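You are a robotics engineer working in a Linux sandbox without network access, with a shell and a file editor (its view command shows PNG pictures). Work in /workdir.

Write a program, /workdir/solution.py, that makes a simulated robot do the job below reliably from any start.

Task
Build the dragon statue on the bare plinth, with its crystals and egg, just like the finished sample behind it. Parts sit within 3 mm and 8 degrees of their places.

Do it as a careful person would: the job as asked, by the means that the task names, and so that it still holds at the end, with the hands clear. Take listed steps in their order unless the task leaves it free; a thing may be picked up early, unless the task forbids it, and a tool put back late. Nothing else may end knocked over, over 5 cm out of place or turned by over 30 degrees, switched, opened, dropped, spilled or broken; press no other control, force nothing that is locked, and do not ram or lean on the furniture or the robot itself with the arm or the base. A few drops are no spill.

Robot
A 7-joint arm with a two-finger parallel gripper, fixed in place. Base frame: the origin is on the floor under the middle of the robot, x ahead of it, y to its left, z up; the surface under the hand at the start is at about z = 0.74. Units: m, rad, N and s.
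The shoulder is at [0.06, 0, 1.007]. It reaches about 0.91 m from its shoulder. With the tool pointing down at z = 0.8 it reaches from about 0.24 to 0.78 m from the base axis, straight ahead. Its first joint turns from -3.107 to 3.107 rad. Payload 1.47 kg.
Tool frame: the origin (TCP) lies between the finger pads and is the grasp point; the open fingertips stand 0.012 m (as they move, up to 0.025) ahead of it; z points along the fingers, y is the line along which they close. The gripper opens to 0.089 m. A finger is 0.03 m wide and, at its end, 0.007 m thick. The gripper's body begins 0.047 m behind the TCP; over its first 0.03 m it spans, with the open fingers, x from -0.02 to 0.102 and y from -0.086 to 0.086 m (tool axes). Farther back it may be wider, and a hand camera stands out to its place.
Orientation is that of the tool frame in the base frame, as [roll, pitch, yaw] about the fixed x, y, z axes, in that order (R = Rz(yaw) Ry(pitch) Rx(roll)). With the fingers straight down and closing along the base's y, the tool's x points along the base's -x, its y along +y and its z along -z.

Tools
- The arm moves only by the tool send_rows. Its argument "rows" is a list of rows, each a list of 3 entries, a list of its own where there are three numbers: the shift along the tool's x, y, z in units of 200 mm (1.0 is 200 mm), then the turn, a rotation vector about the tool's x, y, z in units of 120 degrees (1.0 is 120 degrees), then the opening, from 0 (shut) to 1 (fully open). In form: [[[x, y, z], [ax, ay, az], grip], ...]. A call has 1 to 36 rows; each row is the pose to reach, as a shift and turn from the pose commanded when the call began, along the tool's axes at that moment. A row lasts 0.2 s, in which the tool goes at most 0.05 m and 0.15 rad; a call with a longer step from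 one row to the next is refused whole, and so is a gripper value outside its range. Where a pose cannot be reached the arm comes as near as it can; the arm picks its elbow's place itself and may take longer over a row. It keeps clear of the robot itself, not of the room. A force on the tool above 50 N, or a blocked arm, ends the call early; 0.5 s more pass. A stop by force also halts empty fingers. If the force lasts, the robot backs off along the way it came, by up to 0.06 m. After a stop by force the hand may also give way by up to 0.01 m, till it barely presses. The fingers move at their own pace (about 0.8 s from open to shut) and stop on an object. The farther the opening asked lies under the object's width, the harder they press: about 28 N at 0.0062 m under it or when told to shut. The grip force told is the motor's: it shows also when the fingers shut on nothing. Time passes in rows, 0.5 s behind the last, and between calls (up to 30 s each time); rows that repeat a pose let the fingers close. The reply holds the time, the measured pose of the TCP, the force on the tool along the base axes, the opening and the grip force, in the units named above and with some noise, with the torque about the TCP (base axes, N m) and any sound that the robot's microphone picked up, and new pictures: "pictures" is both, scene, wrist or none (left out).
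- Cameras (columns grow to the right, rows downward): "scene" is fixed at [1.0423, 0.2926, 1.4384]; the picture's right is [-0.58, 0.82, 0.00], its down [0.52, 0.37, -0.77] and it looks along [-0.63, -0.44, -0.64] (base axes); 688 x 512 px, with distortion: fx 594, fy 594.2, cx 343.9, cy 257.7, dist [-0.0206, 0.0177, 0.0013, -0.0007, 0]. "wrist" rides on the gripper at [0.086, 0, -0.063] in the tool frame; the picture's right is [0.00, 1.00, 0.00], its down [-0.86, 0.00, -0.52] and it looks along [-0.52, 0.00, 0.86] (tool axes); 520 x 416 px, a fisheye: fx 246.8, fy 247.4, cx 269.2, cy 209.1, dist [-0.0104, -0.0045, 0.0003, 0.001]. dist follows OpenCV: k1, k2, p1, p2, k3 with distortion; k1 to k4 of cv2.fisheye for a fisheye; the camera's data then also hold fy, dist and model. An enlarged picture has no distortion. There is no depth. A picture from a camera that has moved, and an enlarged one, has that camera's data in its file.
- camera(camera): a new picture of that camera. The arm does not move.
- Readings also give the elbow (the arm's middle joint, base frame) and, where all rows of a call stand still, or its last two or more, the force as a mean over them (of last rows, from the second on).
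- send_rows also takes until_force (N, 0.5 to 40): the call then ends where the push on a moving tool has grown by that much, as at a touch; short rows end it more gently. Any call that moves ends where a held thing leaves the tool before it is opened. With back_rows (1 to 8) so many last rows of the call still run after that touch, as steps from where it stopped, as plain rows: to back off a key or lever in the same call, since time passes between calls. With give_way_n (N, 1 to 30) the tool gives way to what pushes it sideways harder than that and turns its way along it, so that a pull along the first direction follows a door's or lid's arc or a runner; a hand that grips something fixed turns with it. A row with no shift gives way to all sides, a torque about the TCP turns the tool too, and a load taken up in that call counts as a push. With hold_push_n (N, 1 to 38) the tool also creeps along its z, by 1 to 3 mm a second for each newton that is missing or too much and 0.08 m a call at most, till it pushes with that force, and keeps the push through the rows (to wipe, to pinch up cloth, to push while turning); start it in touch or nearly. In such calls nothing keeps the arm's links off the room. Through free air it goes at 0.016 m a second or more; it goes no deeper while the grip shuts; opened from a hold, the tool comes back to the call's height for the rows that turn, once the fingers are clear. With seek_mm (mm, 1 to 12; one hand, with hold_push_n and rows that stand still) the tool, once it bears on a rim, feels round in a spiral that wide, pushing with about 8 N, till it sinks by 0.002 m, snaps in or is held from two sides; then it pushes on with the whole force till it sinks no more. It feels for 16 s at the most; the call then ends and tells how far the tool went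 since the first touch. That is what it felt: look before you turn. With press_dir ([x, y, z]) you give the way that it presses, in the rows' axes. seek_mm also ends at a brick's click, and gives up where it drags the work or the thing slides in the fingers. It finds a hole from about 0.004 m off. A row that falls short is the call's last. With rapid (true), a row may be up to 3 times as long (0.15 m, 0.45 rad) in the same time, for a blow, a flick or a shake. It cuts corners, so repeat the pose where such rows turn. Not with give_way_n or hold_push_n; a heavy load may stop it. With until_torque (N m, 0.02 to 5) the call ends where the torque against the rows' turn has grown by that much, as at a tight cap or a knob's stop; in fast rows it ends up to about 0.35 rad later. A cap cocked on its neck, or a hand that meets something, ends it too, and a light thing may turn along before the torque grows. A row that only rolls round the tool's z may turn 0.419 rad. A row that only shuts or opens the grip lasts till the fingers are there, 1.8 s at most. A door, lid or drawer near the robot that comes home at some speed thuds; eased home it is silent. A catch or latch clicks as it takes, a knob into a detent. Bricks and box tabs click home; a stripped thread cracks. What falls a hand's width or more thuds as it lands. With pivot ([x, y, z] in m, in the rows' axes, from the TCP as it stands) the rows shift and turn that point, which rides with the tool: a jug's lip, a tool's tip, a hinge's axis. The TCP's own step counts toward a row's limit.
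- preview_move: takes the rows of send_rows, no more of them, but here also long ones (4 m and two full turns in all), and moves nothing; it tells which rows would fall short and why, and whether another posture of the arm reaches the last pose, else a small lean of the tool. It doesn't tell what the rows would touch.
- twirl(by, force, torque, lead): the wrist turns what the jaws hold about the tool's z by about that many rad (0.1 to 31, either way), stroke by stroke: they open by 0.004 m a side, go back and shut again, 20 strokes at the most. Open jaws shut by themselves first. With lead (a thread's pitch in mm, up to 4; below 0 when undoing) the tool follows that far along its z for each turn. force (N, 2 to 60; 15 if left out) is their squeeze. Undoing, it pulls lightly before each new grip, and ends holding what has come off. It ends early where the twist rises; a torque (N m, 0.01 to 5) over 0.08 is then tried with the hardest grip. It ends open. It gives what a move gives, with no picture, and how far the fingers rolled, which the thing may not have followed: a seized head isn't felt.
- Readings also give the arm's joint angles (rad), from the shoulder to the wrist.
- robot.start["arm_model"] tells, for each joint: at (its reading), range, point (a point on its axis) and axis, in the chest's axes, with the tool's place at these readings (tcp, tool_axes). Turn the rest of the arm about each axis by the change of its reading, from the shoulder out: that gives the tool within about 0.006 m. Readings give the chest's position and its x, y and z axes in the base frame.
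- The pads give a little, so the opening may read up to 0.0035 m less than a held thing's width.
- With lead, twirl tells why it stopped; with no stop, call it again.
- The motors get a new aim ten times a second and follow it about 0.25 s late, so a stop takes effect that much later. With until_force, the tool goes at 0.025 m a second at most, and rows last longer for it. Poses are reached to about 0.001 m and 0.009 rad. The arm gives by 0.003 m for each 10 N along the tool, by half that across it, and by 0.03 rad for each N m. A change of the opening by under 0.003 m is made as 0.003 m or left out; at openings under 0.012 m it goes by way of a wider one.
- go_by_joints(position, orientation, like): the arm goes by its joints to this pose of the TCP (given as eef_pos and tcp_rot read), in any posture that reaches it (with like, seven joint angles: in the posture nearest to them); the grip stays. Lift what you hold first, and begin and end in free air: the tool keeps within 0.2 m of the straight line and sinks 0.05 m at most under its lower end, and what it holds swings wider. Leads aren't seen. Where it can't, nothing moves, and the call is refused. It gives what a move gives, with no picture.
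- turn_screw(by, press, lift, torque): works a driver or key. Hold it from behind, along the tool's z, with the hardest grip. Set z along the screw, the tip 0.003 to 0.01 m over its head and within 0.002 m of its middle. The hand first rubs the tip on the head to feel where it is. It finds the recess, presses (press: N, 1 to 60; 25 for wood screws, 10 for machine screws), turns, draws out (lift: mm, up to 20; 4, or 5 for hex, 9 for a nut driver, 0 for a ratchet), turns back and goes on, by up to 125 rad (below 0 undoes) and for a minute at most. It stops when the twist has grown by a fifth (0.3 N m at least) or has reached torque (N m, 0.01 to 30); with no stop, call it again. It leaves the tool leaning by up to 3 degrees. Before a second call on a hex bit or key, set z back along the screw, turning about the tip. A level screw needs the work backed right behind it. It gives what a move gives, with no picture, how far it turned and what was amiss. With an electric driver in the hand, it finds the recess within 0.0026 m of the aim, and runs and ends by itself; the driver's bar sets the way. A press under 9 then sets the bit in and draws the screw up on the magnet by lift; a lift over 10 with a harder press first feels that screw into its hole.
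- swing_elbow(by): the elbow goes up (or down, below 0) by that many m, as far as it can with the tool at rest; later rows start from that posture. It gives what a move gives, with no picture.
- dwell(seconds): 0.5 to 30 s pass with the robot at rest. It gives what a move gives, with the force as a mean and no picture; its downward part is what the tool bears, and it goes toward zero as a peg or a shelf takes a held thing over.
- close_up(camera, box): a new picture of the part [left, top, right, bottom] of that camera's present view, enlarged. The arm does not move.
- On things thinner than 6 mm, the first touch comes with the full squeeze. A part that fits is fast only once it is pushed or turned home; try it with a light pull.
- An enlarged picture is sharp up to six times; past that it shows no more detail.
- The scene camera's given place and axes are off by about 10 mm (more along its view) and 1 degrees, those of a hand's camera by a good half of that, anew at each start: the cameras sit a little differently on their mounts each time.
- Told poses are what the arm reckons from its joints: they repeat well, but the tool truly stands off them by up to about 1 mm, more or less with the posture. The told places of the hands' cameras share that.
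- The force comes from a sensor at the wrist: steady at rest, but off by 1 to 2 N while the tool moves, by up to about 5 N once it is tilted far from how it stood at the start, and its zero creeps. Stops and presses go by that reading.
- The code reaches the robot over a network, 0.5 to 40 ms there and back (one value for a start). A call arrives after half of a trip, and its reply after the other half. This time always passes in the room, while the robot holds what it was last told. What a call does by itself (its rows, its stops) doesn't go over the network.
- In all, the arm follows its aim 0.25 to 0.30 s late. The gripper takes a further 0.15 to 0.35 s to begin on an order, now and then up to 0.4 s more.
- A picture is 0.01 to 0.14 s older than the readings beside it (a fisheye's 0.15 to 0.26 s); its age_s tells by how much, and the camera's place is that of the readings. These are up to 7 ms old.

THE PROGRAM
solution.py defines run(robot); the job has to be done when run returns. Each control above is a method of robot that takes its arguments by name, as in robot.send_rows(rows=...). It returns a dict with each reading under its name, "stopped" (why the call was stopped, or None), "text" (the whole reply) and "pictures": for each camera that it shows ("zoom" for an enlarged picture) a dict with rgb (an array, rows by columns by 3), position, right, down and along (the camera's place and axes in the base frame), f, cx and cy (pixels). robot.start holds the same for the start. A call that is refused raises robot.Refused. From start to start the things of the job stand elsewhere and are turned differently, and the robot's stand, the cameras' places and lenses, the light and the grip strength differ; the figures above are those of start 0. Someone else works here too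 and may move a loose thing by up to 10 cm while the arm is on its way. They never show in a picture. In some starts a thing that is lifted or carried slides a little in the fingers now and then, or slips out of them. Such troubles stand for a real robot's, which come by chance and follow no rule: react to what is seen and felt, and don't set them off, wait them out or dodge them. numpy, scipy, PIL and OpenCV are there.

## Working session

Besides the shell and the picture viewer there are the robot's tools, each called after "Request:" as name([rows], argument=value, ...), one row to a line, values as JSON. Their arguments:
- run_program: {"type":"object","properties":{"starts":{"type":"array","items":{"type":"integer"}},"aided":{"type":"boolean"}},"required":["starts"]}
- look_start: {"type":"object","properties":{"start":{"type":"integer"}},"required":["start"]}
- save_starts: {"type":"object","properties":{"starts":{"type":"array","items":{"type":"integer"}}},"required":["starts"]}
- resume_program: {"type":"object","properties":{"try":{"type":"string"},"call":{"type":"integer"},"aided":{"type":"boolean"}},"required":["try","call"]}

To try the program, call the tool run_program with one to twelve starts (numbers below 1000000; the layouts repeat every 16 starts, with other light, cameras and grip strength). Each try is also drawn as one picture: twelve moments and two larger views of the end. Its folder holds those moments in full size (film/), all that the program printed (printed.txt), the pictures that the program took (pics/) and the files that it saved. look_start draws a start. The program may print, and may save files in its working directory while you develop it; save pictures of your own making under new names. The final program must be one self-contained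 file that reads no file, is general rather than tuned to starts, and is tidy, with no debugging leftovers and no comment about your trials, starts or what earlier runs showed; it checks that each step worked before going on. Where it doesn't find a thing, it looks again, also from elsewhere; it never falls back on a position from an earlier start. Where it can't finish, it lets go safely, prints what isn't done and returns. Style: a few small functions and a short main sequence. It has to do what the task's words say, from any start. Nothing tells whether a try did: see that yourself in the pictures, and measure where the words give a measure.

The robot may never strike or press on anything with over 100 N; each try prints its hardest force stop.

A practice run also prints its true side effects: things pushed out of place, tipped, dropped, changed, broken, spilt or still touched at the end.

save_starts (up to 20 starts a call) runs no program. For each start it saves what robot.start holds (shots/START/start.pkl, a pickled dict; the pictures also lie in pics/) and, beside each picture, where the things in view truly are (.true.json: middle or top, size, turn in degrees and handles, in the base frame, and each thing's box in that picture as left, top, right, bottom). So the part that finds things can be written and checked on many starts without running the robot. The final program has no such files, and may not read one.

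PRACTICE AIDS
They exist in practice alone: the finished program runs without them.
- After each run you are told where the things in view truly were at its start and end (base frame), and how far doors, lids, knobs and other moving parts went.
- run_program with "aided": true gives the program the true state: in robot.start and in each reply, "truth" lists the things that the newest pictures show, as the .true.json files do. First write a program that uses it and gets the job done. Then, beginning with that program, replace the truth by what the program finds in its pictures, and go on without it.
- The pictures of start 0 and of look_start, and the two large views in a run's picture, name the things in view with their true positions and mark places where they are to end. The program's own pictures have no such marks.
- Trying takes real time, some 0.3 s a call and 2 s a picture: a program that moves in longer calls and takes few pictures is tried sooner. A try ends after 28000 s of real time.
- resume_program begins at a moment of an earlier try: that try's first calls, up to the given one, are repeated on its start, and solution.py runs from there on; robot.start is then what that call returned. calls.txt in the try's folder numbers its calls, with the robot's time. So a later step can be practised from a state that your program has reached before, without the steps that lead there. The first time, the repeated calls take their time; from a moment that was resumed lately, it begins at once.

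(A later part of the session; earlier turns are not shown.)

```bash
cd /workdir && cat src/f_arm.py src/g_find.py
```

```text
# ---------------------------------------------------------------- the arm

CAMERA_AT = np.array([0.086, 0, -0.063])
SHORT = "the arm fell short"


def glide(start, goal, step, turn_step):
    """Poses from start to goal, turning the way round that the last joint can take."""
    spin = bearing(goal) - bearing(start) - roll_of(goal) + roll_of(start)
    shift, lean = goal[:3, 3] - start[:3, 3], lean_of(goal) - lean_of(start)
    count = int(np.ceil(max(norm(shift) / step, np.hypot(spin, norm(lean)) / turn_step, 1)))
    return [within_reach(pose(start[:3, 3] + k * shift, lean_of(start) + k * lean) @ hand((0, 0, 0), yaw_of(start) + k * spin))
            for k in np.arange(1, count + 1) / count]


class Arm:
    """Moves the robot by poses in the base frame; `aim` is the pose last commanded."""

    def __init__(self, robot):
        self.robot, self.width = robot, MAX_OPENING
        self.note(robot.start)
        self.aim = self.tcp
        self.hand_camera, self.room_camera = Camera(self, "wrist"), Camera(self, "scene")

    def note(self, reply):
        self.tcp = pose(reply["eef_pos"], Rotation.from_euler("xyz", reply["tcp_rot"]).as_rotvec())
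        self.force, self.opening, self.joints = np.array(reply["ft_force"]), reply["opening"], reply["joint angles"]
        return reply["stopped"]

    def send(self, path, **options):
        steps = [inv(self.aim) @ T for T in path]
        rows = [[(T[:3, 3] / 0.2).tolist(), (turn_of(T) / (120 * DEG)).tolist(), self.width / MAX_OPENING] for T in steps]
        reply = self.robot.send_rows(rows=rows, **options)
        stop = self.note(reply) or (SHORT if "out of reach" in reply["text"] else None)
        way, self.aim = unit(path[-1][:3, 3] - self.aim[:3, 3]), path[-1]
        if stop and "on the row's line" in stop:
            self.aim = shifted(self.aim, way * (way @ (self.tcp - self.aim)[:3, 3]))
        if stop and (apart(self.aim, self.tcp)[0] > 4 * MM or "on the row's line" not in stop):
            self.rest()
            self.aim = self.tcp
        return stop

    def follow(self, path, **options):
        """Goes through the poses; returns why it stopped on the way, if it did."""
        for k in range(0, len(path), 36):
            if stop := self.send(path[k:k + 36], **options):
                return stop
        return None

    def move(self, goal, step=0.035, **options):
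        return self.follow(glide(self.aim, goal, step, 0.1), **options)

    def jump(self, goal):
        goal = within_reach(goal)
        like = [bearing(goal), 0.2, 0.0, 1.7, 0.0, 1.24, np.clip(roll_of(goal), -3, 3)]
        try:
            stop = self.note(self.robot.go_by_joints(position=goal[:3, 3].tolist(), like=np.array(like).tolist(),
                                                     orientation=Rotation.from_matrix(goal[:3, :3]).as_euler("xyz").tolist()))
        except self.robot.Refused:
            return SHORT
        self.aim = self.tcp if stop else goal
        return stop

    def travel(self, goal, scene, load=None):
        """Goes up, across and down to the goal: low by rows where that works, else high by the joints."""
        ceiling = scene.points[:, 2].max() + 0.13 + (0 if load is None else norm(load, axis=1).max())
        twisted = abs(self.joints[2]) > 0.9 or abs(self.joints[6] - roll_of(self.aim)) > 1.2
        steep = max(norm(lean_of(self.aim)), norm(lean_of(goal))) > 32 * DEG and apart(self.aim, goal)[1] > 15 * DEG
        stop = SHORT if twisted or steep else self.follow(self.low_way(goal, scene, load, ceiling))
        if stop != SHORT:
            return stop
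        return self.move(at_height(self.aim, max(ceiling, self.aim[2, 3]))) or self.jump(at_height(goal, max(ceiling, goal[2, 3]))) or self.move(goal)

    def low_way(self, goal, scene, load, ceiling):
        """The poses on the lowest way to the goal that clears the scene."""
        steps = (0.04, 0.12) if load is None else (0.03, 0.08)
        for level in np.r_[np.arange(min(self.aim[2, 3], goal[2, 3]), ceiling, 0.015), ceiling]:
            start, end = (at_height(T, max(level, T[2, 3])) for T in (self.aim, goal))
            across = glide(start, end, *steps)
            if all(scene.clearance(T, max(self.width, self.opening), load) > 0.018 for T in across[:-1]):
                break
        return glide(self.aim, start, *steps) + across + glide(end, goal, *steps)

    def trim(self, goal):
        """Takes out the little by which the tool has come to rest beside the goal."""
        self.rest()
        self.move(shifted(self.aim, (goal - self.tcp)[:3, 3]))
        self.rest()

    def grip(self, width):
        self.width = float(np.clip(width, 0, MAX_OPENING))
        self.send([self.aim])

    def rest(self):
        self.note(self.robot.dwell(seconds=0.5))


class Camera:
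    """One of the two cameras; `mount` corrects its told place and `gains` its colour cast."""

    def __init__(self, arm, name):
        self.arm, self.name, self.mount, self.gains = arm, name, np.eye(4), np.ones(3)
        self.first = Picture(arm.robot.start["pictures"][name], arm.tcp, arm.opening, self.mount)

    @property
    def place(self):
        return (self.arm.tcp @ inv(self.first.tcp) if self.name == "wrist" else np.eye(4)) @ self.first.told @ self.mount

    def photograph(self, centre=None, radius=None):
        """A picture with the arm at rest: the whole view, or enlarged round a ball."""
        self.arm.rest()
        box, lens, robot = None, self.first.lens, self.arm.robot
        if centre is not None:
            u = pixels(lens, apply(inv(self.place), centre) + radius * GLOBE)
            box = np.clip([u.min(0), u.max(0)], 0, lens["rgb"].shape[1::-1]).astype(int)
        if box is None or np.ptp(box, axis=0).min() < 30 or np.ptp(box, axis=0).max() > 330:
            data = robot.camera(camera=self.name)["pictures"][self.name]
        else:
            data = robot.close_up(camera=self.name, box=box.ravel().tolist())["pictures"]["zoom"]
        return Picture(data, self.arm.tcp, self.arm.opening, self.mount, self.gains)


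def aimed(target, distance, yaw, tilt, pitch):
    """The pose of the tool in which the hand camera sees the target `pitch` off the fingers' direction."""
    turned = hand((0, 0, 0), yaw, tilt)
    return shifted(turned, target - apply(turned, CAMERA_AT + distance * np.array([-np.sin(pitch), 0, np.cos(pitch)])))


def viewpoints(target, scene, distance, count, worth=lambda T: 1):
    """Poses of the tool from which the hand camera sees the target from well-spread directions."""
    options = []
    for yaw in np.arange(0, 360, 30) * DEG:
        for tilt, pitch in np.radians([(0, 25), (15, 15), (-12, 33), (-25, 33), (28, 10)]):
            for extra in (0, 0.04, 0.08):
                T = aimed(target, distance + extra, yaw, tilt, pitch)
                if spare_reach(T) > 0 and abs(roll_of(T)) < MAX_ROLL and scene.clearance(T, MAX_OPENING) > 0.025:
                    options.append((T, unit(target - apply(T, CAMERA_AT))))
                    break
    if len(options) < count:
        raise Trouble("there is no place to look from")
    poses, sights = map(np.array, zip(*options))
    values, spread, chosen = np.array([worth(T) for T in poses]), 1 + sights[:, 2] / 2, []
    for _ in range(count):
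        chosen.append(np.argmax(values * spread))
        spread = norm(sights[:, None] - sights[chosen], axis=2).min(1)
    return list(poses[chosen])


def tour(arm, scene, poses, centre=None, radius=None):
    """Takes a picture from each of the poses, the nearest first."""
    pictures, arm.width = [], MAX_OPENING
    while poses:
        T = poses.pop(np.argmin([abs(roll_of(T) - roll_of(arm.aim)) + 3 * apart(T, arm.aim)[0] for T in poses]))
        if not arm.travel(T, scene):
            pictures.append(arm.hand_camera.photograph(centre, radius))
    return pictures


# ---------------------------------------------------------------- finding the plinth and the parts

TABLE, STATUE_HEIGHT = 0.74, 0.21
SURE = 0.55
TINTS, UNSEEN = {"red": 0.32, "blue": 0.27, "green": 0.2, "gold": 0.3}, 255
SKY = Scene(TABLE + STATUE_HEIGHT, {}, {}, np.array([[0.5, 0, TABLE + STATUE_HEIGHT]]))


def seek_plinth(arm, centre, span, yaws, filled=()):
    """Looks for the plinth within `span` of a point and calibrates the hand camera on it; returns its pose, or None."""
    for picture in tour(arm, SKY, [aimed(centre, 0.4, np.arctan2(centre[1], centre[0]), 15 * DEG, 15 * DEG)]):
        _, guess = match_plinth(picture, centre, span, yaws, 3 * MM)
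        if len(pictures := tour(arm, SKY, viewpoints(guess[:3, 3], SKY, 0.3, 6), guess[:3, 3], 0.135)) < 3:
            break
        yaws = [yaw for yaw in yaws if abs(np.sin(yaw - heading(guess))) < 0.1]
        _, guess = max((match_plinth(view, guess[:3, 3], 0.03, yaws, 1.5 * MM) for view in pictures), key=lambda match: match[0])
        plinth, mount, share = calibrate(pictures, guess, filled)
        if share > SURE:
            camera = arm.hand_camera
            camera.mount, camera.gains = mount, camera.gains * colour_gains(pictures, plinth)
            return plinth
    return None


def find_plinth(arm):
    """Looks over the table till the bare plinth is found."""
    for x, y in [(0.58, -0.1), (0.56, 0.2), (0.5, -0.4), (0.42, 0.0)]:
        plinth = seek_plinth(arm, np.array([x, y, TABLE + (BOARD_SIZE[2] + PLINTH_SIZE[2]) * MM]), 0.24, np.arange(0, 360, 5) * DEG)
        if plinth is not None:
            return plinth
    raise Trouble("the bare plinth was not found")


def follow_plinth(arm, scene):
    """The scene with the plinth measured anew, in case it has moved, and with what sits on it."""
    filled = [name for name, part in KIT.items() if scene.seated(part)]
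    plinth = seek_plinth(arm, scene.plinth[:3, 3], 0.12, heading(scene.plinth) + np.arange(-45, 46, 5) * DEG, filled)
    if plinth is None:
        return scene
    moved = {name: plinth @ inv(scene.plinth) @ scene.poses[name] for name in filled}
    return replace(scene, poses={**scene.poses, **moved}).with_block("plinth", plinth, PLINTH_SIZE)


def colour_map(picture, scene):
    """For each pixel the number of its colour in TINTS, counted from 1; 0 for none, UNSEEN for what is known already."""
    labels = np.max([number * (tint(picture.rgb, colour) > TINTS[colour]) for number, colour in enumerate(TINTS, 1)], axis=0).astype(np.uint8)
    known = np.zeros_like(labels)
    u = picture.project(scene.things).round().astype(int)
    u = u[((u >= 0) & (u < known.shape[::-1])).all(1)]
    known[u[:, 1], u[:, 0]] = UNSEEN
    known[picture.rgb.max(2) < 4] = UNSEEN
    return np.maximum(cv2.dilate(labels, np.ones((2, 2))), cv2.dilate(known, np.ones((5, 5))))


def carve(pictures, scene, low, high, pitch):
    """The lumps of new things in a box of space, as (colour, points): places that show one colour from nearly all sides."""
    maps = [colour_map(picture, scene) for picture in pictures]
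    heights = np.arange(low[2], high[2], pitch)
    floor = lattice(low, [*high[:2], low[2]], pitch)[:, :, 0]
    volume = np.zeros((len(heights), *floor.shape[:2]), np.uint8)
    for layer, z in zip(volume, heights - low[2]):
        votes = np.array([cv2.remap(labels, picture.project(floor + z * UP), None, cv2.INTER_NEAREST, borderValue=UNSEEN)
                          for picture, labels in zip(pictures, maps)])
        hits = np.array([(votes == number).sum(0) for number in range(1, len(TINTS) + 1)])
        likely = hits.max(0) >= np.maximum(3, (votes == 0).sum(0))
        against = (votes[:, likely] == 0) & ~np.array([hidden(picture, floor[likely] + z * UP, scene) for picture in pictures])
        layer[likely] = (1 + hits[:, likely].argmax(0)) * (hits[:, likely].max(0) > 3 * against.sum(0))
    lumps = []
    for number, colour in enumerate(TINTS, 1):
        labels, count = ndimage.label(ndimage.binary_dilation(volume == number))
        lumps += [(colour, np.argwhere((labels == k) & (volume == number))[:, [1, 2, 0]] * pitch + low) for k in range(1, count + 1)]
    return [(colour, points) for colour, points in lumps if len(points) * pitch ** 3 > 1500 * MM ** 3]


def guesses(part, lump, turns):
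    """Poses that put the part on the lump, one for each turn, and how badly each covers it."""
    own, seen = part.inside - part.centre_of_mass, lump - lump.mean(0)
    own_few, seen_few = (points[np.random.default_rng(0).choice(len(points), 120)] for points in (own, seen))
    costs = cKDTree(seen).query(own_few @ turns.transpose(0, 2, 1))[0].mean(1) + cKDTree(own).query(seen_few @ turns)[0].mean(1)
    poses = np.tile(np.eye(4), (len(turns), 1, 1))
    poses[:, :3, :3], poses[:, :3, 3] = turns, lump.mean(0) - turns @ part.centre_of_mass
    return poses, costs


def quarter_turns(T, count=4):
    return [T @ upright((0, 0, 0), k * 90 * DEG) for k in range(count)]


def overview(arm, plinth):
    """Pictures of the whole board and of what stands behind it, and the box of space that they cover."""
    pictures = []
    for x, y, count in [(-0.22, 0.02, 5), (0.22, 0.02, 5), (0.12, -0.22, 2)]:
        pictures += tour(arm, SKY, viewpoints(apply(plinth, [x, y, 0]), SKY, 0.3, count))
    box = apply(plinth, [[-0.42, -0.38, -0.024], [0.42, 0.22, 0.18]])
    return pictures, box.min(0), box.max(0)


def survey(arm, plinth):
    """The scene with each part on its stand, square to the plinth; what stands off the board is clutter."""
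    board = plinth @ pose(np.array([*BOARD_MIDDLE, -PLINTH_SIZE[2]]) * MM)
    scene = Scene(board[2, 3] - BOARD_SIZE[2] * MM, {}, {}, np.zeros((0, 3)))
    scene = scene.with_block("board", board, BOARD_SIZE).with_block("plinth", plinth, PLINTH_SIZE)
    pictures, low, high = overview(arm, plinth)
    lumps, around = [], []
    for colour, lump in carve(pictures, scene, low, high, 4 * MM):
        on_board = (abs(apply(inv(board), lump.mean(0))[:2]) < np.array(BOARD_SIZE[:2]) / 2 * MM).all()
        (lumps if on_board else around).append((colour, lump))
    turns, parts = np.array(quarter_turns(plinth))[:, :3, :3], list(KIT.values())
    costs = np.array([[guesses(part, lump, turns)[1].min() + (colour != part.colour) for colour, lump in lumps] for part in parts])
    for i, k in zip(*linear_sum_assignment(costs)):
        if costs[i, k] < 1:
            ways = [at_height(T, scene.stand_top) for T in guesses(parts[i], lumps[k][1], turns[:4 // parts[i].symmetry])[0]]
            T, _ = best_fit(parts[i], ways, pictures, scene, slack=(20, 20, 1, 0, 0, 0), reaches=(6, 4, 3))
            scene = scene.with_part(parts[i].name, T).with_block(parts[i].name, T)
    return scene.with_clutter(*(lump[::3] for _, lump in around))


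def refine_plinth(arm, scene):
    """The scene with the bare plinth measured from near by, which also calibrates the hand camera better."""
    centre = scene.plinth[:3, 3]
    plinth, mount, share = calibrate(tour(arm, scene, viewpoints(centre, scene, 0.19, 8), centre, 0.125), scene.plinth)
    if share < SURE:
        return follow_plinth(arm, scene)
    arm.hand_camera.mount = mount
    return scene.with_block("plinth", plinth, PLINTH_SIZE)


def in_view(points, eye, others):
    """The share of the points that show against no part."""
    centre = points.mean(0)
    sketch = Sketch(eye, centre, norm(points - centre, axis=1).max(), 60)
    sketch.draw_parts(others.poses)
    return 1 - sketch.covered(points).mean()


def look_at(arm, others, points, count):
    """Close pictures of the thing that these points lie on."""
    scene, centre = others.with_clutter(points), (points.min(0) + points.max(0)) / 2
    radius = norm(points - centre, axis=1).max()
    poses = viewpoints(centre, scene, 0.15 + radius, count, lambda T: 0.1 + in_view(points[::5], apply(T, CAMERA_AT), others))
    return tour(arm, scene, poses, centre, radius + 0.012)


def locate(arm, others, part, guess):
    """Measures the part's pose, trying each way that its peg can sit; also tells the share of its outline that agrees."""
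    pictures = look_at(arm, others, apply(guess, part.surface), 3)
    return best_fit(part, quarter_turns(guess, 4 // part.symmetry), pictures, others, slack=(20, 20, 20, 15, 15, 5))


def identify(arm, others, part, lump):
    """Measures the pose of a part that lies anyhow where the lump is; also tells the share of its outline that agrees."""
    pictures = look_at(arm, others, lump, 6)
    low, high = lump.min(0) - 0.015, lump.max(0) + 0.015
    finer = [points for colour, points in carve(pictures, others, low, high, 2.5 * MM) if colour == part.colour]
    poses, costs = guesses(part, np.vstack(finer or [lump]), Rotation.random(4000, random_state=0).as_matrix())
    tried = []
    for T in poses[np.argsort(costs)]:
        if len(tried) < 30 and all(apart(T, other)[1] > 25 * DEG for other in tried):
            tried.append(T)
    rough = sorted((fit(part, T, pictures, others, reaches=(10, 7, 4)) for T in tried), key=lambda result: -result[1])
    return best_fit(part, [T for T, _ in rough[:6]], pictures, others, reaches=(6, 4, 3, 2, 1.5))


def search(arm, others, part, near):
    """Looks for a lost part, first near a point and then all over the board."""
    for everywhere in (False, True):
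        if everywhere:
            pictures, low, high = overview(arm, others.plinth)
        else:
            centre = np.r_[near[:2], others.plinth[2, 3]]
            pictures, low, high = tour(arm, SKY, viewpoints(centre, SKY, 0.26, 6)), centre - 0.17, centre + 0.17
        lumps = [lump for colour, lump in carve(pictures, others, np.r_[low[:2], others.floor + 2 * MM], high, 4 * MM) if colour == part.colour]
        for lump in sorted(lumps, key=len, reverse=True)[:4]:
            T, share = identify(arm, others, part, lump)
            if share > SURE:
                return T
    return None


def squared(scene, part, T):
    """The pose, set upright and square to the plinth if the part stands nearly so."""
    askew = wrap(4 * (heading(T) - heading(scene.plinth))) / 4
    if tilt_of(T) > 4 * DEG or abs(askew) > 8 * DEG:
        return T
    return upright(apply(T, part.centre_of_mass), heading(T) - askew) @ pose(-part.centre_of_mass)


def find(arm, scene, part):
    """The scene with the part's pose measured anew, or without the part if it is nowhere to be found."""
    others, last = scene.without(part.name), scene.poses.get(part.name)
    T, share = (None, 0) if last is None else locate(arm, others, part, last)
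    if share < SURE and (T := search(arm, others, part, (arm.tcp if last is None else last)[:3, 3])) is None:
        return others
    if tilt_of(T) < 4 * DEG and abs(T[2, 3] - scene.stand_top) < 2.5 * MM:
        others = others.with_block(part.name, at_height(squared(scene, part, T), scene.stand_top))
    return others.with_part(part.name, T)
```

```bash
cd /workdir && cat src/h_plan.py src/i_hand.py src/j_job.py
```

```text
# ---------------------------------------------------------------- choosing a grasp and a place

PAD = np.array([15, 18.5]) * MM
PICK_PLAY, RELEASE_PLAY = 13 * MM, 8 * MM
DICE = np.random.default_rng(0)


@dataclass
class Grasp:
    """The tool's pose in the part's frame, the part's width between the pads, and how unsure the hold is."""
    tool: np.ndarray
    width: float
    risk: float = 0


@dataclass
class Place:
    """A pose in which to let go of a part, the height of the ground under it, and how awkward it is to go on from there."""
    name: str
    pose: np.ndarray
    ground: float
    cost: float = 0


def squeeze(points, spots):
    """Closes the pads on points given in the tool's axes, with their middles at each of the spots (x, z).

    Returns for both pads how far out they stop and where they touch, and how much the width changes if they are 3 mm off."""
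    x, y, z = points.T
    beyond, out = np.maximum(abs(x - spots[:, :1]) - PAD[0], abs(z - spots[:, 1:]) - PAD[1]), np.array([[y], [-y]])
    inner, stops, outer = (np.where(beyond < margin, out, -1).max(2) for margin in (-3 * MM, 0, 3 * MM))
    weights = (beyond < 0) * np.exp(out / MM) + 1e-99
    return stops, weights @ points / weights.sum(2, keepdims=True), (outer - inner).sum(0)


def proper_grasps(part):
    """Grasps of the upright part from above, with the fingertips clear of what it stands on."""
    grasps = []
    for yaw in part.grip_yaw + np.arange(0, 360, 90 if part.symmetry == 4 else 180) * DEG:
        for tilt in np.arange(-35, 36, 2.5) * DEG:
            pads = hand(np.array(part.grip) * MM, yaw, tilt)
            pads = at_height(pads, max(pads[2, 3], PAD @ [abs(np.sin(tilt)), np.cos(tilt)] + 3 * MM))
            width = 2 * squeeze(apply(inv(pads), part.surface), np.zeros((1, 2)))[0].max()
            grasps.append(Grasp(pads @ pose((PAD[1] - fingertip(width)) * UP), width))
    return grasps


def loose_grasps(part, T, coarse=1):
    """Grasps of a part that lies anyhow: the pads close level on two opposite sides, near its centre of mass."""
    surface, centre = apply(T, part.surface[::1 + len(part.surface) // 800]), apply(T, part.centre_of_mass)
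    heights, spread = apply(T, part.corners)[:, 2] - centre[2], min(part.radius + 10 * MM, 50 * MM)
    low, pitch = heights.min() + 1.5 * MM, coarse * max(4 * MM, np.ptp(heights) / 12)
    corners = lattice((-spread, low), (spread, max(heights.max() - 6 * MM, low)), pitch).reshape(-1, 2)
    grasps = []
    for yaw in np.arctan2(T[1, 2], T[0, 2]) + np.arange(0, 180, 10 * coarse) * DEG:
        for tilt in np.arange(-54, 55, 9) * DEG:
            axes, sin, cos = hand(centre, yaw, tilt), np.sin(tilt), np.cos(tilt)
            spots = (corners + [0, PAD @ [abs(sin), cos]]) @ [[cos, sin], [sin, -cos]]
            stops, touch, wedge = squeeze(apply(inv(axes), surface), spots)
            widths = stops.sum(0)
            skew = norm((touch[0] - touch[1])[:, ::2], axis=1) / np.maximum(widths, MM)
            risks = 10 * skew + (wedge + norm(touch.mean(0), axis=1) / 10 + widths / 8) / (2 * MM)
            for k in np.flatnonzero((risks < 10) & (widths > 6 * MM) & (widths < MAX_OPENING - PICK_PLAY)):
                tool = inv(T) @ axes @ pose([spots[k, 0], (stops[0, k] - stops[1, k]) / 2, spots[k, 1] + PAD[1] - fingertip(widths[k])])
                grasps += [Grasp(tool * flip, widths[k], risks[k]) for flip in (1, [-1, -1, 1, 1])]
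    return grasps


def strain(T):
    """How awkward poses of the tool are for the arm; infinite where they can't be had."""
    lean, roll = np.arccos(np.clip(-T[..., 2, 2], -1, 1)), abs(roll_of(T))
    possible = (lean < MAX_LEAN) & (roll < MAX_ROLL + 0.2) & (spare_reach(shifted(T, 0.04 * UP)) > 0)
    return np.where(possible, 4 * lean + 0.15 * roll + 10 * np.maximum(roll - MAX_ROLL, 0), np.inf)


def efforts(others, grasps, places, play):
    """How awkward each grasp is at each place; infinite where the arm can't get there or a finger would meet the ground."""
    tools, widths = np.reshape([grasp.tool for grasp in grasps], (-1, 4, 4)), np.array([grasp.width for grasp in grasps])
    costs = np.full((len(places), len(grasps)), np.inf)
    for row, place in zip(costs, places):
        T = place.pose @ tools
        lowest = T[:, 2, 3] + fingertip(widths) * T[:, 2, 2] - PAD[0] * abs(T[:, 2, 0]) - (widths / 2 + 13 * MM) * abs(T[:, 2, 1])
        high = lowest > place.ground + 1 * MM
        row[high] = place.cost + strain(T[high])
        row[row < np.inf] += 6 * ~others.open_to(T[row < np.inf], widths[row < np.inf] + play)
    return costs


def outlook(others, grasps, starts, places):
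    """For each start, how awkward it is at best to get the part from there to one of the places."""
    onward = efforts(others, grasps, places, RELEASE_PLAY).min(0, initial=np.inf) + [grasp.risk for grasp in grasps]
    best = np.argsort(onward)[:1500]
    return (efforts(others, [grasps[k] for k in best], starts, PICK_PLAY) + onward[best]).min(1, initial=40)


def crowding(others, part, T, grasp, play):
    """How tight it is for the hand on its way to and from the part at T; infinite where it would touch something."""
    opening, own, tight = min(grasp.width + play, MAX_OPENING), apply(T, part.surface), 0
    for rise in (0, 0.02, 0.04, 0.07, 0.1):
        tool = within_reach(shifted(T @ grasp.tool, rise * UP))
        gaps = np.array([hand_clearance(tool, opening, points) for points in (others.things, own)]) / MM
        if gaps.min() < 0.5 or (rise < 0.03 and others.clearance(tool, opening) < 0.5 * MM):
            return np.inf
        tight = max(tight, *([10, 4] - gaps))
    return tight


def best_move(others, part, start, places, grasps):
    """The best grasp and place, or None; there is no start if the part is in the hand already."""
    costs = efforts(others, grasps, places, RELEASE_PLAY) + [grasp.risk for grasp in grasps]
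    if start is not None:
        costs += efforts(others, grasps, [Place("start", start, others.floor)], PICK_PLAY)
    axes, best, choice = np.reshape([grasp.tool[:3, :3] for grasp in grasps], (-1, 9)), np.inf, None
    for _ in range(300):
        if costs.min(initial=np.inf) >= best:
            break
        i, k = np.unravel_index(costs.argmin(), costs.shape)
        at_start = 0 if start is None else crowding(others, part, start, grasps[k], PICK_PLAY)
        at_end = 0 if at_start == np.inf else crowding(others, part, places[i].pose, grasps[k], RELEASE_PLAY)
        if costs[i, k] + max(at_start, at_end) < best:
            best, choice = costs[i, k] + max(at_start, at_end), (grasps[k], places[i])
        alike = axes @ axes[k] > 2.999
        costs[:, alike] += min(at_start, 2)
        costs[i, alike] += min(at_end, 2)
        costs[i if at_start < np.inf else slice(None), k] = np.inf
    return choice


def sockets(name, seats, costs, part):
    """Places with the peg in a socket, all the way or far enough to stay there."""
    return [Place(name, shifted(seat, rise * MM * UP), seat[2, 3], cost + rise / 2)
            for seat, cost in zip(seats, costs) for rise in np.arange(0, part.peg_length - 5.5, 2)]


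def goal_places(scene, part):
    """The part's own socket, between where it should be and where the part under it was seen."""
    seat = scene.home(part)
    if part.parent in scene.poses:
        seen = halfway(seat, scene.poses[part.parent] @ pose(np.array(part.socket) * MM))
        seat = upright([*seen[:2, 3], seat[2, 3]], heading(seen))
    return sockets("goal", quarter_turns(seat, part.symmetry), [0, 20, 20, 20], part)


def stand_places(scene, part):
    seats = quarter_turns(scene.blocks[part.name][0]) if part.name in scene.blocks else []
    costs = outlook(scene, proper_grasps(part), [Place("stand", T, T[2, 3]) for T in seats], goal_places(scene, part))
    return sockets("stand", seats, costs - costs.min(initial=np.inf), part)


def free_spots(scene, count):
    """Random points on the board that are away from its edges and from the parts."""
    board, box = scene.blocks["board"]
    spots = apply(board, DICE.uniform(-1, 1, (count, 3)) * (box[0, 1] - [0.055, 0.055, 0]))
    return spots[cKDTree(scene.things[:, :2]).query(spots[:, :2])[0] > 0.05]


def settle(scene, part, poses):
    """Where the part comes to rest when it is lowered in these poses and let go."""
    points = np.vstack([part.corners[ConvexHull(part.corners).vertices[::3]], part.surface[::1 + len(part.surface) // 400]])
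    for step in np.linspace(0.12, 0, 150):
        room = scene.headroom(poses, points)
        poses = shifted(poses, -room.min(1)[:, None] * UP)
        foot = (poses @ pose(points[room.argmin(1)]))[:, :3, 3]
        lever = unit(poses[:, :3] @ [*part.centre_of_mass, 1] - foot)
        poses = pose(foot, step * np.cross(UP, lever)) @ shifted(poses, -foot)
    return poses


def resting_places(scene, part):
    """Places where the part stays, flat on the board or propped on a block, with its top more or less toward the robot."""
    spots = free_spots(scene, 1500)
    turns = Rotation.from_euler("ZYZ", DICE.uniform([120, 50, 0], [240, 100, 360], (len(spots), 3)), degrees=True)
    poses = settle(scene, part, pose(spots, turns.as_rotvec()) @ pose(-part.centre_of_mass))
    nudged = settle(scene, part, poses @ pose(*DICE.normal(0, [[[2 * MM]], [[4 * DEG]]], (2, len(poses), 3))))
    clouds, places = cKDTree(scene.things), []
    for T, other in zip(poses, nudged):
        points = apply(T, part.surface[::5])
        if apart(T, other)[1] < 8 * DEG and points[:, 2].min() > spots[0, 2] - 3 * MM and clouds.query(points)[0].min() > 0.015:
            places.append(Place("board", T, spots[0, 2]))
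    return places


def board_places(scene, part, grasps):
    """Places to lay the part down with one of the grasps, so that it can be taken better."""
    places, onward = resting_places(scene, part), stand_places(scene, part) + goal_places(scene, part)
    some = [grasps[k] for k in DICE.permutation(len(grasps))[:600]]
    promise = efforts(scene, some, places, RELEASE_PLAY).min(1, initial=np.inf) / 3 + [4 * tilt_of(place.pose) for place in places]
    chosen = [places[k] for k in np.argsort(promise + DICE.uniform(0, 3, len(places)))[:50]]
    return [replace(place, cost=outlook(scene, loose_grasps(part, place.pose, coarse=2), [place], onward)[0]) for place in chosen]


def plan(others, part, start, grasps, failed=()):
    """A grasp and a place that bring the part nearer to its goal, or None. A part held anyhow goes back on its stand first."""
    for name in ("goal", "stand", "board") if all(grasp.risk == 0 for grasp in grasps) else ("stand", "goal", "board"):
        if failed.count(name) < 2:
            places = board_places(others, part, grasps) if name == "board" else (goal_places if name == "goal" else stand_places)(others, part)
            if choice := best_move(others, part, start, places, grasps):
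                return choice
    return None


# ---------------------------------------------------------------- picking and putting

HOVER = 0.05
GIVE = np.array([0.15, 0.15, 0.25]) * MM
PROBES = [(0, 0), (2.5, 0), (-2.5, 0), (0, 2.5), (0, -2.5), (5, 0), (-5, 0), (2.5, 2.5), (-2.5, -2.5), (2.5, -2.5), (-2.5, 2.5)]


def holding(arm):
    return arm.width == 0 and arm.opening > 3 * MM


def relieve(arm, free):
    """Gives way to the force that has come on top of `free`."""
    arm.rest()
    arm.move(shifted(arm.aim, (arm.force - free) * GIVE))


def release(arm):
    arm.grip(max(arm.opening + RELEASE_PLAY, arm.width))
    arm.move(shifted(arm.aim, 0.09 * UP), step=0.015)


def pick(arm, scene, part, grasp):
    """Closes the fingers on the part; tells whether they hold what they should."""
    tool = scene.poses[part.name] @ grasp.tool
    arm.width = min(grasp.width + PICK_PLAY, MAX_OPENING)
    if arm.travel(shifted(tool, HOVER * UP), scene) or arm.move(tool, until_force=6):
        return False
    arm.trim(tool)
    free = arm.force
    arm.grip(0)
    relieve(arm, free)
    return holding(arm) and abs(arm.opening - grasp.width) < 8 * MM


def see_in_hand(arm, others, part, grasp):
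    """The grasp as it really is: the part may have slid down or swung between the pads."""
    expected = arm.tcp @ inv(grasp.tool)
    picture = arm.hand_camera.photograph(apply(expected, part.middle), part.radius + 0.015)
    _, touch, _ = squeeze(apply(inv(grasp.tool), part.surface), np.array([[0, fingertip(grasp.width) - PAD[1]]]))
    pads = upright(apply(arm.tcp, touch.mean(0)[0]), yaw_of(arm.tcp))
    slack = (0.7, 0.4, 3, 2.5, 3, 2) if grasp.risk == 0 else (2, 1, 2, 6, 6, 6)
    T, share = fit(part, expected, [picture], others, slack, pads, (6, 4, 2.5, 1.5, 1.5))
    if share < 0.7 and holding(arm):
        moves = [pads @ pose(-slide * MM * UP, (0, swing * DEG, 0)) @ inv(pads) for slide in range(0, 26, 5) for swing in range(-48, 49, 12)]
        other, better = best_fit(part, [move @ expected for move in moves], [picture], others, slack=(2, 1, 3, 5, 6, 5), frame=pads, reaches=(6, 3, 2, 1.5))
        T = other if better > max(share + 0.1, 0.4) else T
    return Grasp(inv(T) @ arm.tcp, arm.opening, grasp.risk)


def sink(arm, seat, free):
    """Lowers the peg, giving way to side forces, till it goes no deeper; returns how far it stays above its seat."""
    before = np.inf
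    while holding(arm):
        arm.move(at_height(arm.aim, seat[2, 3] - 8 * MM), step=1 * MM, until_force=3)
        if not 0.3 * MM < before - arm.tcp[2, 3] or arm.tcp[2, 3] < seat[2, 3] - 5 * MM:
            break
        before = arm.tcp[2, 3]
        arm.move(shifted(arm.aim, -2 * MM * UP))
        relieve(arm, free)
    return arm.tcp[2, 3] - seat[2, 3]


def plug_in(arm, part, grasp, place):
    """Feels the peg into the socket and presses it home lightly; tells whether it went in."""
    seat, length = at_height(place.pose, place.ground) @ grasp.tool, part.peg_length * MM
    for x, y in PROBES:
        above = shifted(seat, apply(upright((0, 0, 0), yaw_of(seat)), [x * MM, y * MM, length + 5 * MM]))
        arm.move(above, step=0.01, until_force=6)
        arm.trim(above)
        free = arm.force
        left = sink(arm, seat, free)
        for twist in (4, -8, 13, -18):
            if length - 5 * MM < left < length - 1.5 * MM:
                axis = pose((arm.aim @ inv(grasp.tool))[:3, 3])
                arm.move(axis @ upright((0, 0, 0), twist * DEG) @ inv(axis) @ arm.aim)
                left = sink(arm, seat, free)
        if not holding(arm) or left < -5 * MM:
            break
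        if left < length - 5 * MM:
            arm.move(shifted(arm.aim, -0.012 * UP), step=1 * MM, until_force=8)
            relieve(arm, free)
            return holding(arm)
        arm.move(at_height(arm.aim, seat[2, 3] + length + 5 * MM), step=5 * MM)
    return False


def set_down(arm):
    """Lowers what the hand holds till it touches."""
    arm.move(at_height(arm.aim, TABLE + 0.015), step=4 * MM, until_force=3)
    return holding(arm)


def carry(arm, others, part, grasp, tool):
    return arm.travel(tool, others, apply(inv(grasp.tool), part.surface[::7]))


def put(arm, others, part, grasp, place):
    """Puts the held part in the place, or else in the next best one; returns its pose there, or None if that isn't known."""
    failed = []
    for _ in range(10):
        if carry(arm, others, part, grasp, shifted(place.pose @ grasp.tool, HOVER * UP)):
            failed.append(place.name)
        if not holding(arm):
            return None
        grasp = see_in_hand(arm, others, part, grasp)
        if place.name != "board" or "board" in failed or not best_move(others, part, None, [place], [grasp]):
            if not (choice := plan(others, part, None, [grasp], failed)):
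                break
            place = choice[1]
        above = shifted(place.pose @ grasp.tool, HOVER * UP)
        if apart(above, arm.aim)[0] < 0.03 and apart(above, arm.aim)[1] < 15 * DEG:
            if place.name == "board":
                arm.move(above)
                return arm.tcp @ inv(grasp.tool) if set_down(arm) else None
            if plug_in(arm, part, grasp, place):
                return at_height(place.pose, place.ground)
            failed.append(place.name)
    if holding(arm):
        spots = free_spots(others, 300)
        carry(arm, others, part, grasp, hand(spots[others.tree.query(spots)[0].argmax()] + 0.15 * UP, 0))
        set_down(arm)
    return None


def move(arm, scene, part):
    """Moves the part a step nearer to its goal; returns the scene as it then should be."""
    others, T = scene.without(part.name), squared(scene, part, scene.poses[part.name])
    if not (choice := plan(others, part, T, proper_grasps(part) if tilt_of(T) < 25 * DEG else loose_grasps(part, T))):
        raise Trouble(f"there is no way to take the {part.name}")
    if pick(arm, others.with_part(part.name, T), part, choice[0]):
        arm.move(shifted(arm.aim, 0.025 * UP), step=7 * MM)
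        T = put(arm, others, part, *choice)
    release(arm)
    return others if T is None else others.with_part(part.name, T)


# ---------------------------------------------------------------- the job

MOVES = 8


def install(arm, scene, part):
    """Looks at the part and moves it, till it is seen in its place; returns the scene as last seen."""
    loaded = any(child.parent == part.name and scene.seated(child) for child in KIT.values())
    try:
        for done in range(MOVES + 1):
            scene = find(arm, scene, part)
            if done and not scene.seated(part):
                scene = follow_plinth(arm, scene)
            if scene.seated(part) or part.name not in scene.poses or loaded or done == MOVES:
                break
            scene = move(arm, scene, part)
    except Trouble as trouble:
        print(trouble)
    return scene


def inspect(arm, scene):
    """The names of the parts that are not seen in their places on the statue."""
    seated = [part for part in KIT.values() if scene.seated(part)]
    points = np.vstack([scene.plinth[:3, 3], *(apply(scene.poses[part.name], part.surface) for part in seated)])
    pictures, good = look_at(arm, scene, points, 8), []
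    for part in seated:
        T, share = fit(part, scene.poses[part.name], pictures, scene.without(part.name), slack=(5, 5, 5, 5, 5, 3), reaches=(5, 3, 2, 1.5))
        good += [part.name] if share > SURE and scene.with_part(part.name, T).seated(part) else []
    return [name for name in KIT if name not in good]


def build(arm):
    """Plugs in each part, inspects the statue and mends what is amiss; returns the names of the parts that are not in place."""
    scene, amiss = refine_plinth(arm, survey(arm, find_plinth(arm))), list(KIT)
    for _ in range(3):
        for part in (KIT[name] for name in amiss):
            if part.parent == "plinth" or scene.seated(KIT[part.parent]):
                scene = install(arm, scene, part)
        if not (amiss := inspect(arm, scene)):
            break
    return [name for name in amiss if not scene.seated(KIT[name])]


def run(robot):
    arm = Arm(robot)
    try:
        amiss = build(arm)
        print("Not in place: " + ", ".join(amiss) if amiss else "The statue is built.")
    except (Trouble, robot.Refused) as trouble:
        print("The statue is not finished:", trouble)
    if holding(arm):
        set_down(arm)
        release(arm)
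    arm.move(at_height(arm.aim, max(arm.aim[2, 3], TABLE + STATUE_HEIGHT + 0.13)))
```

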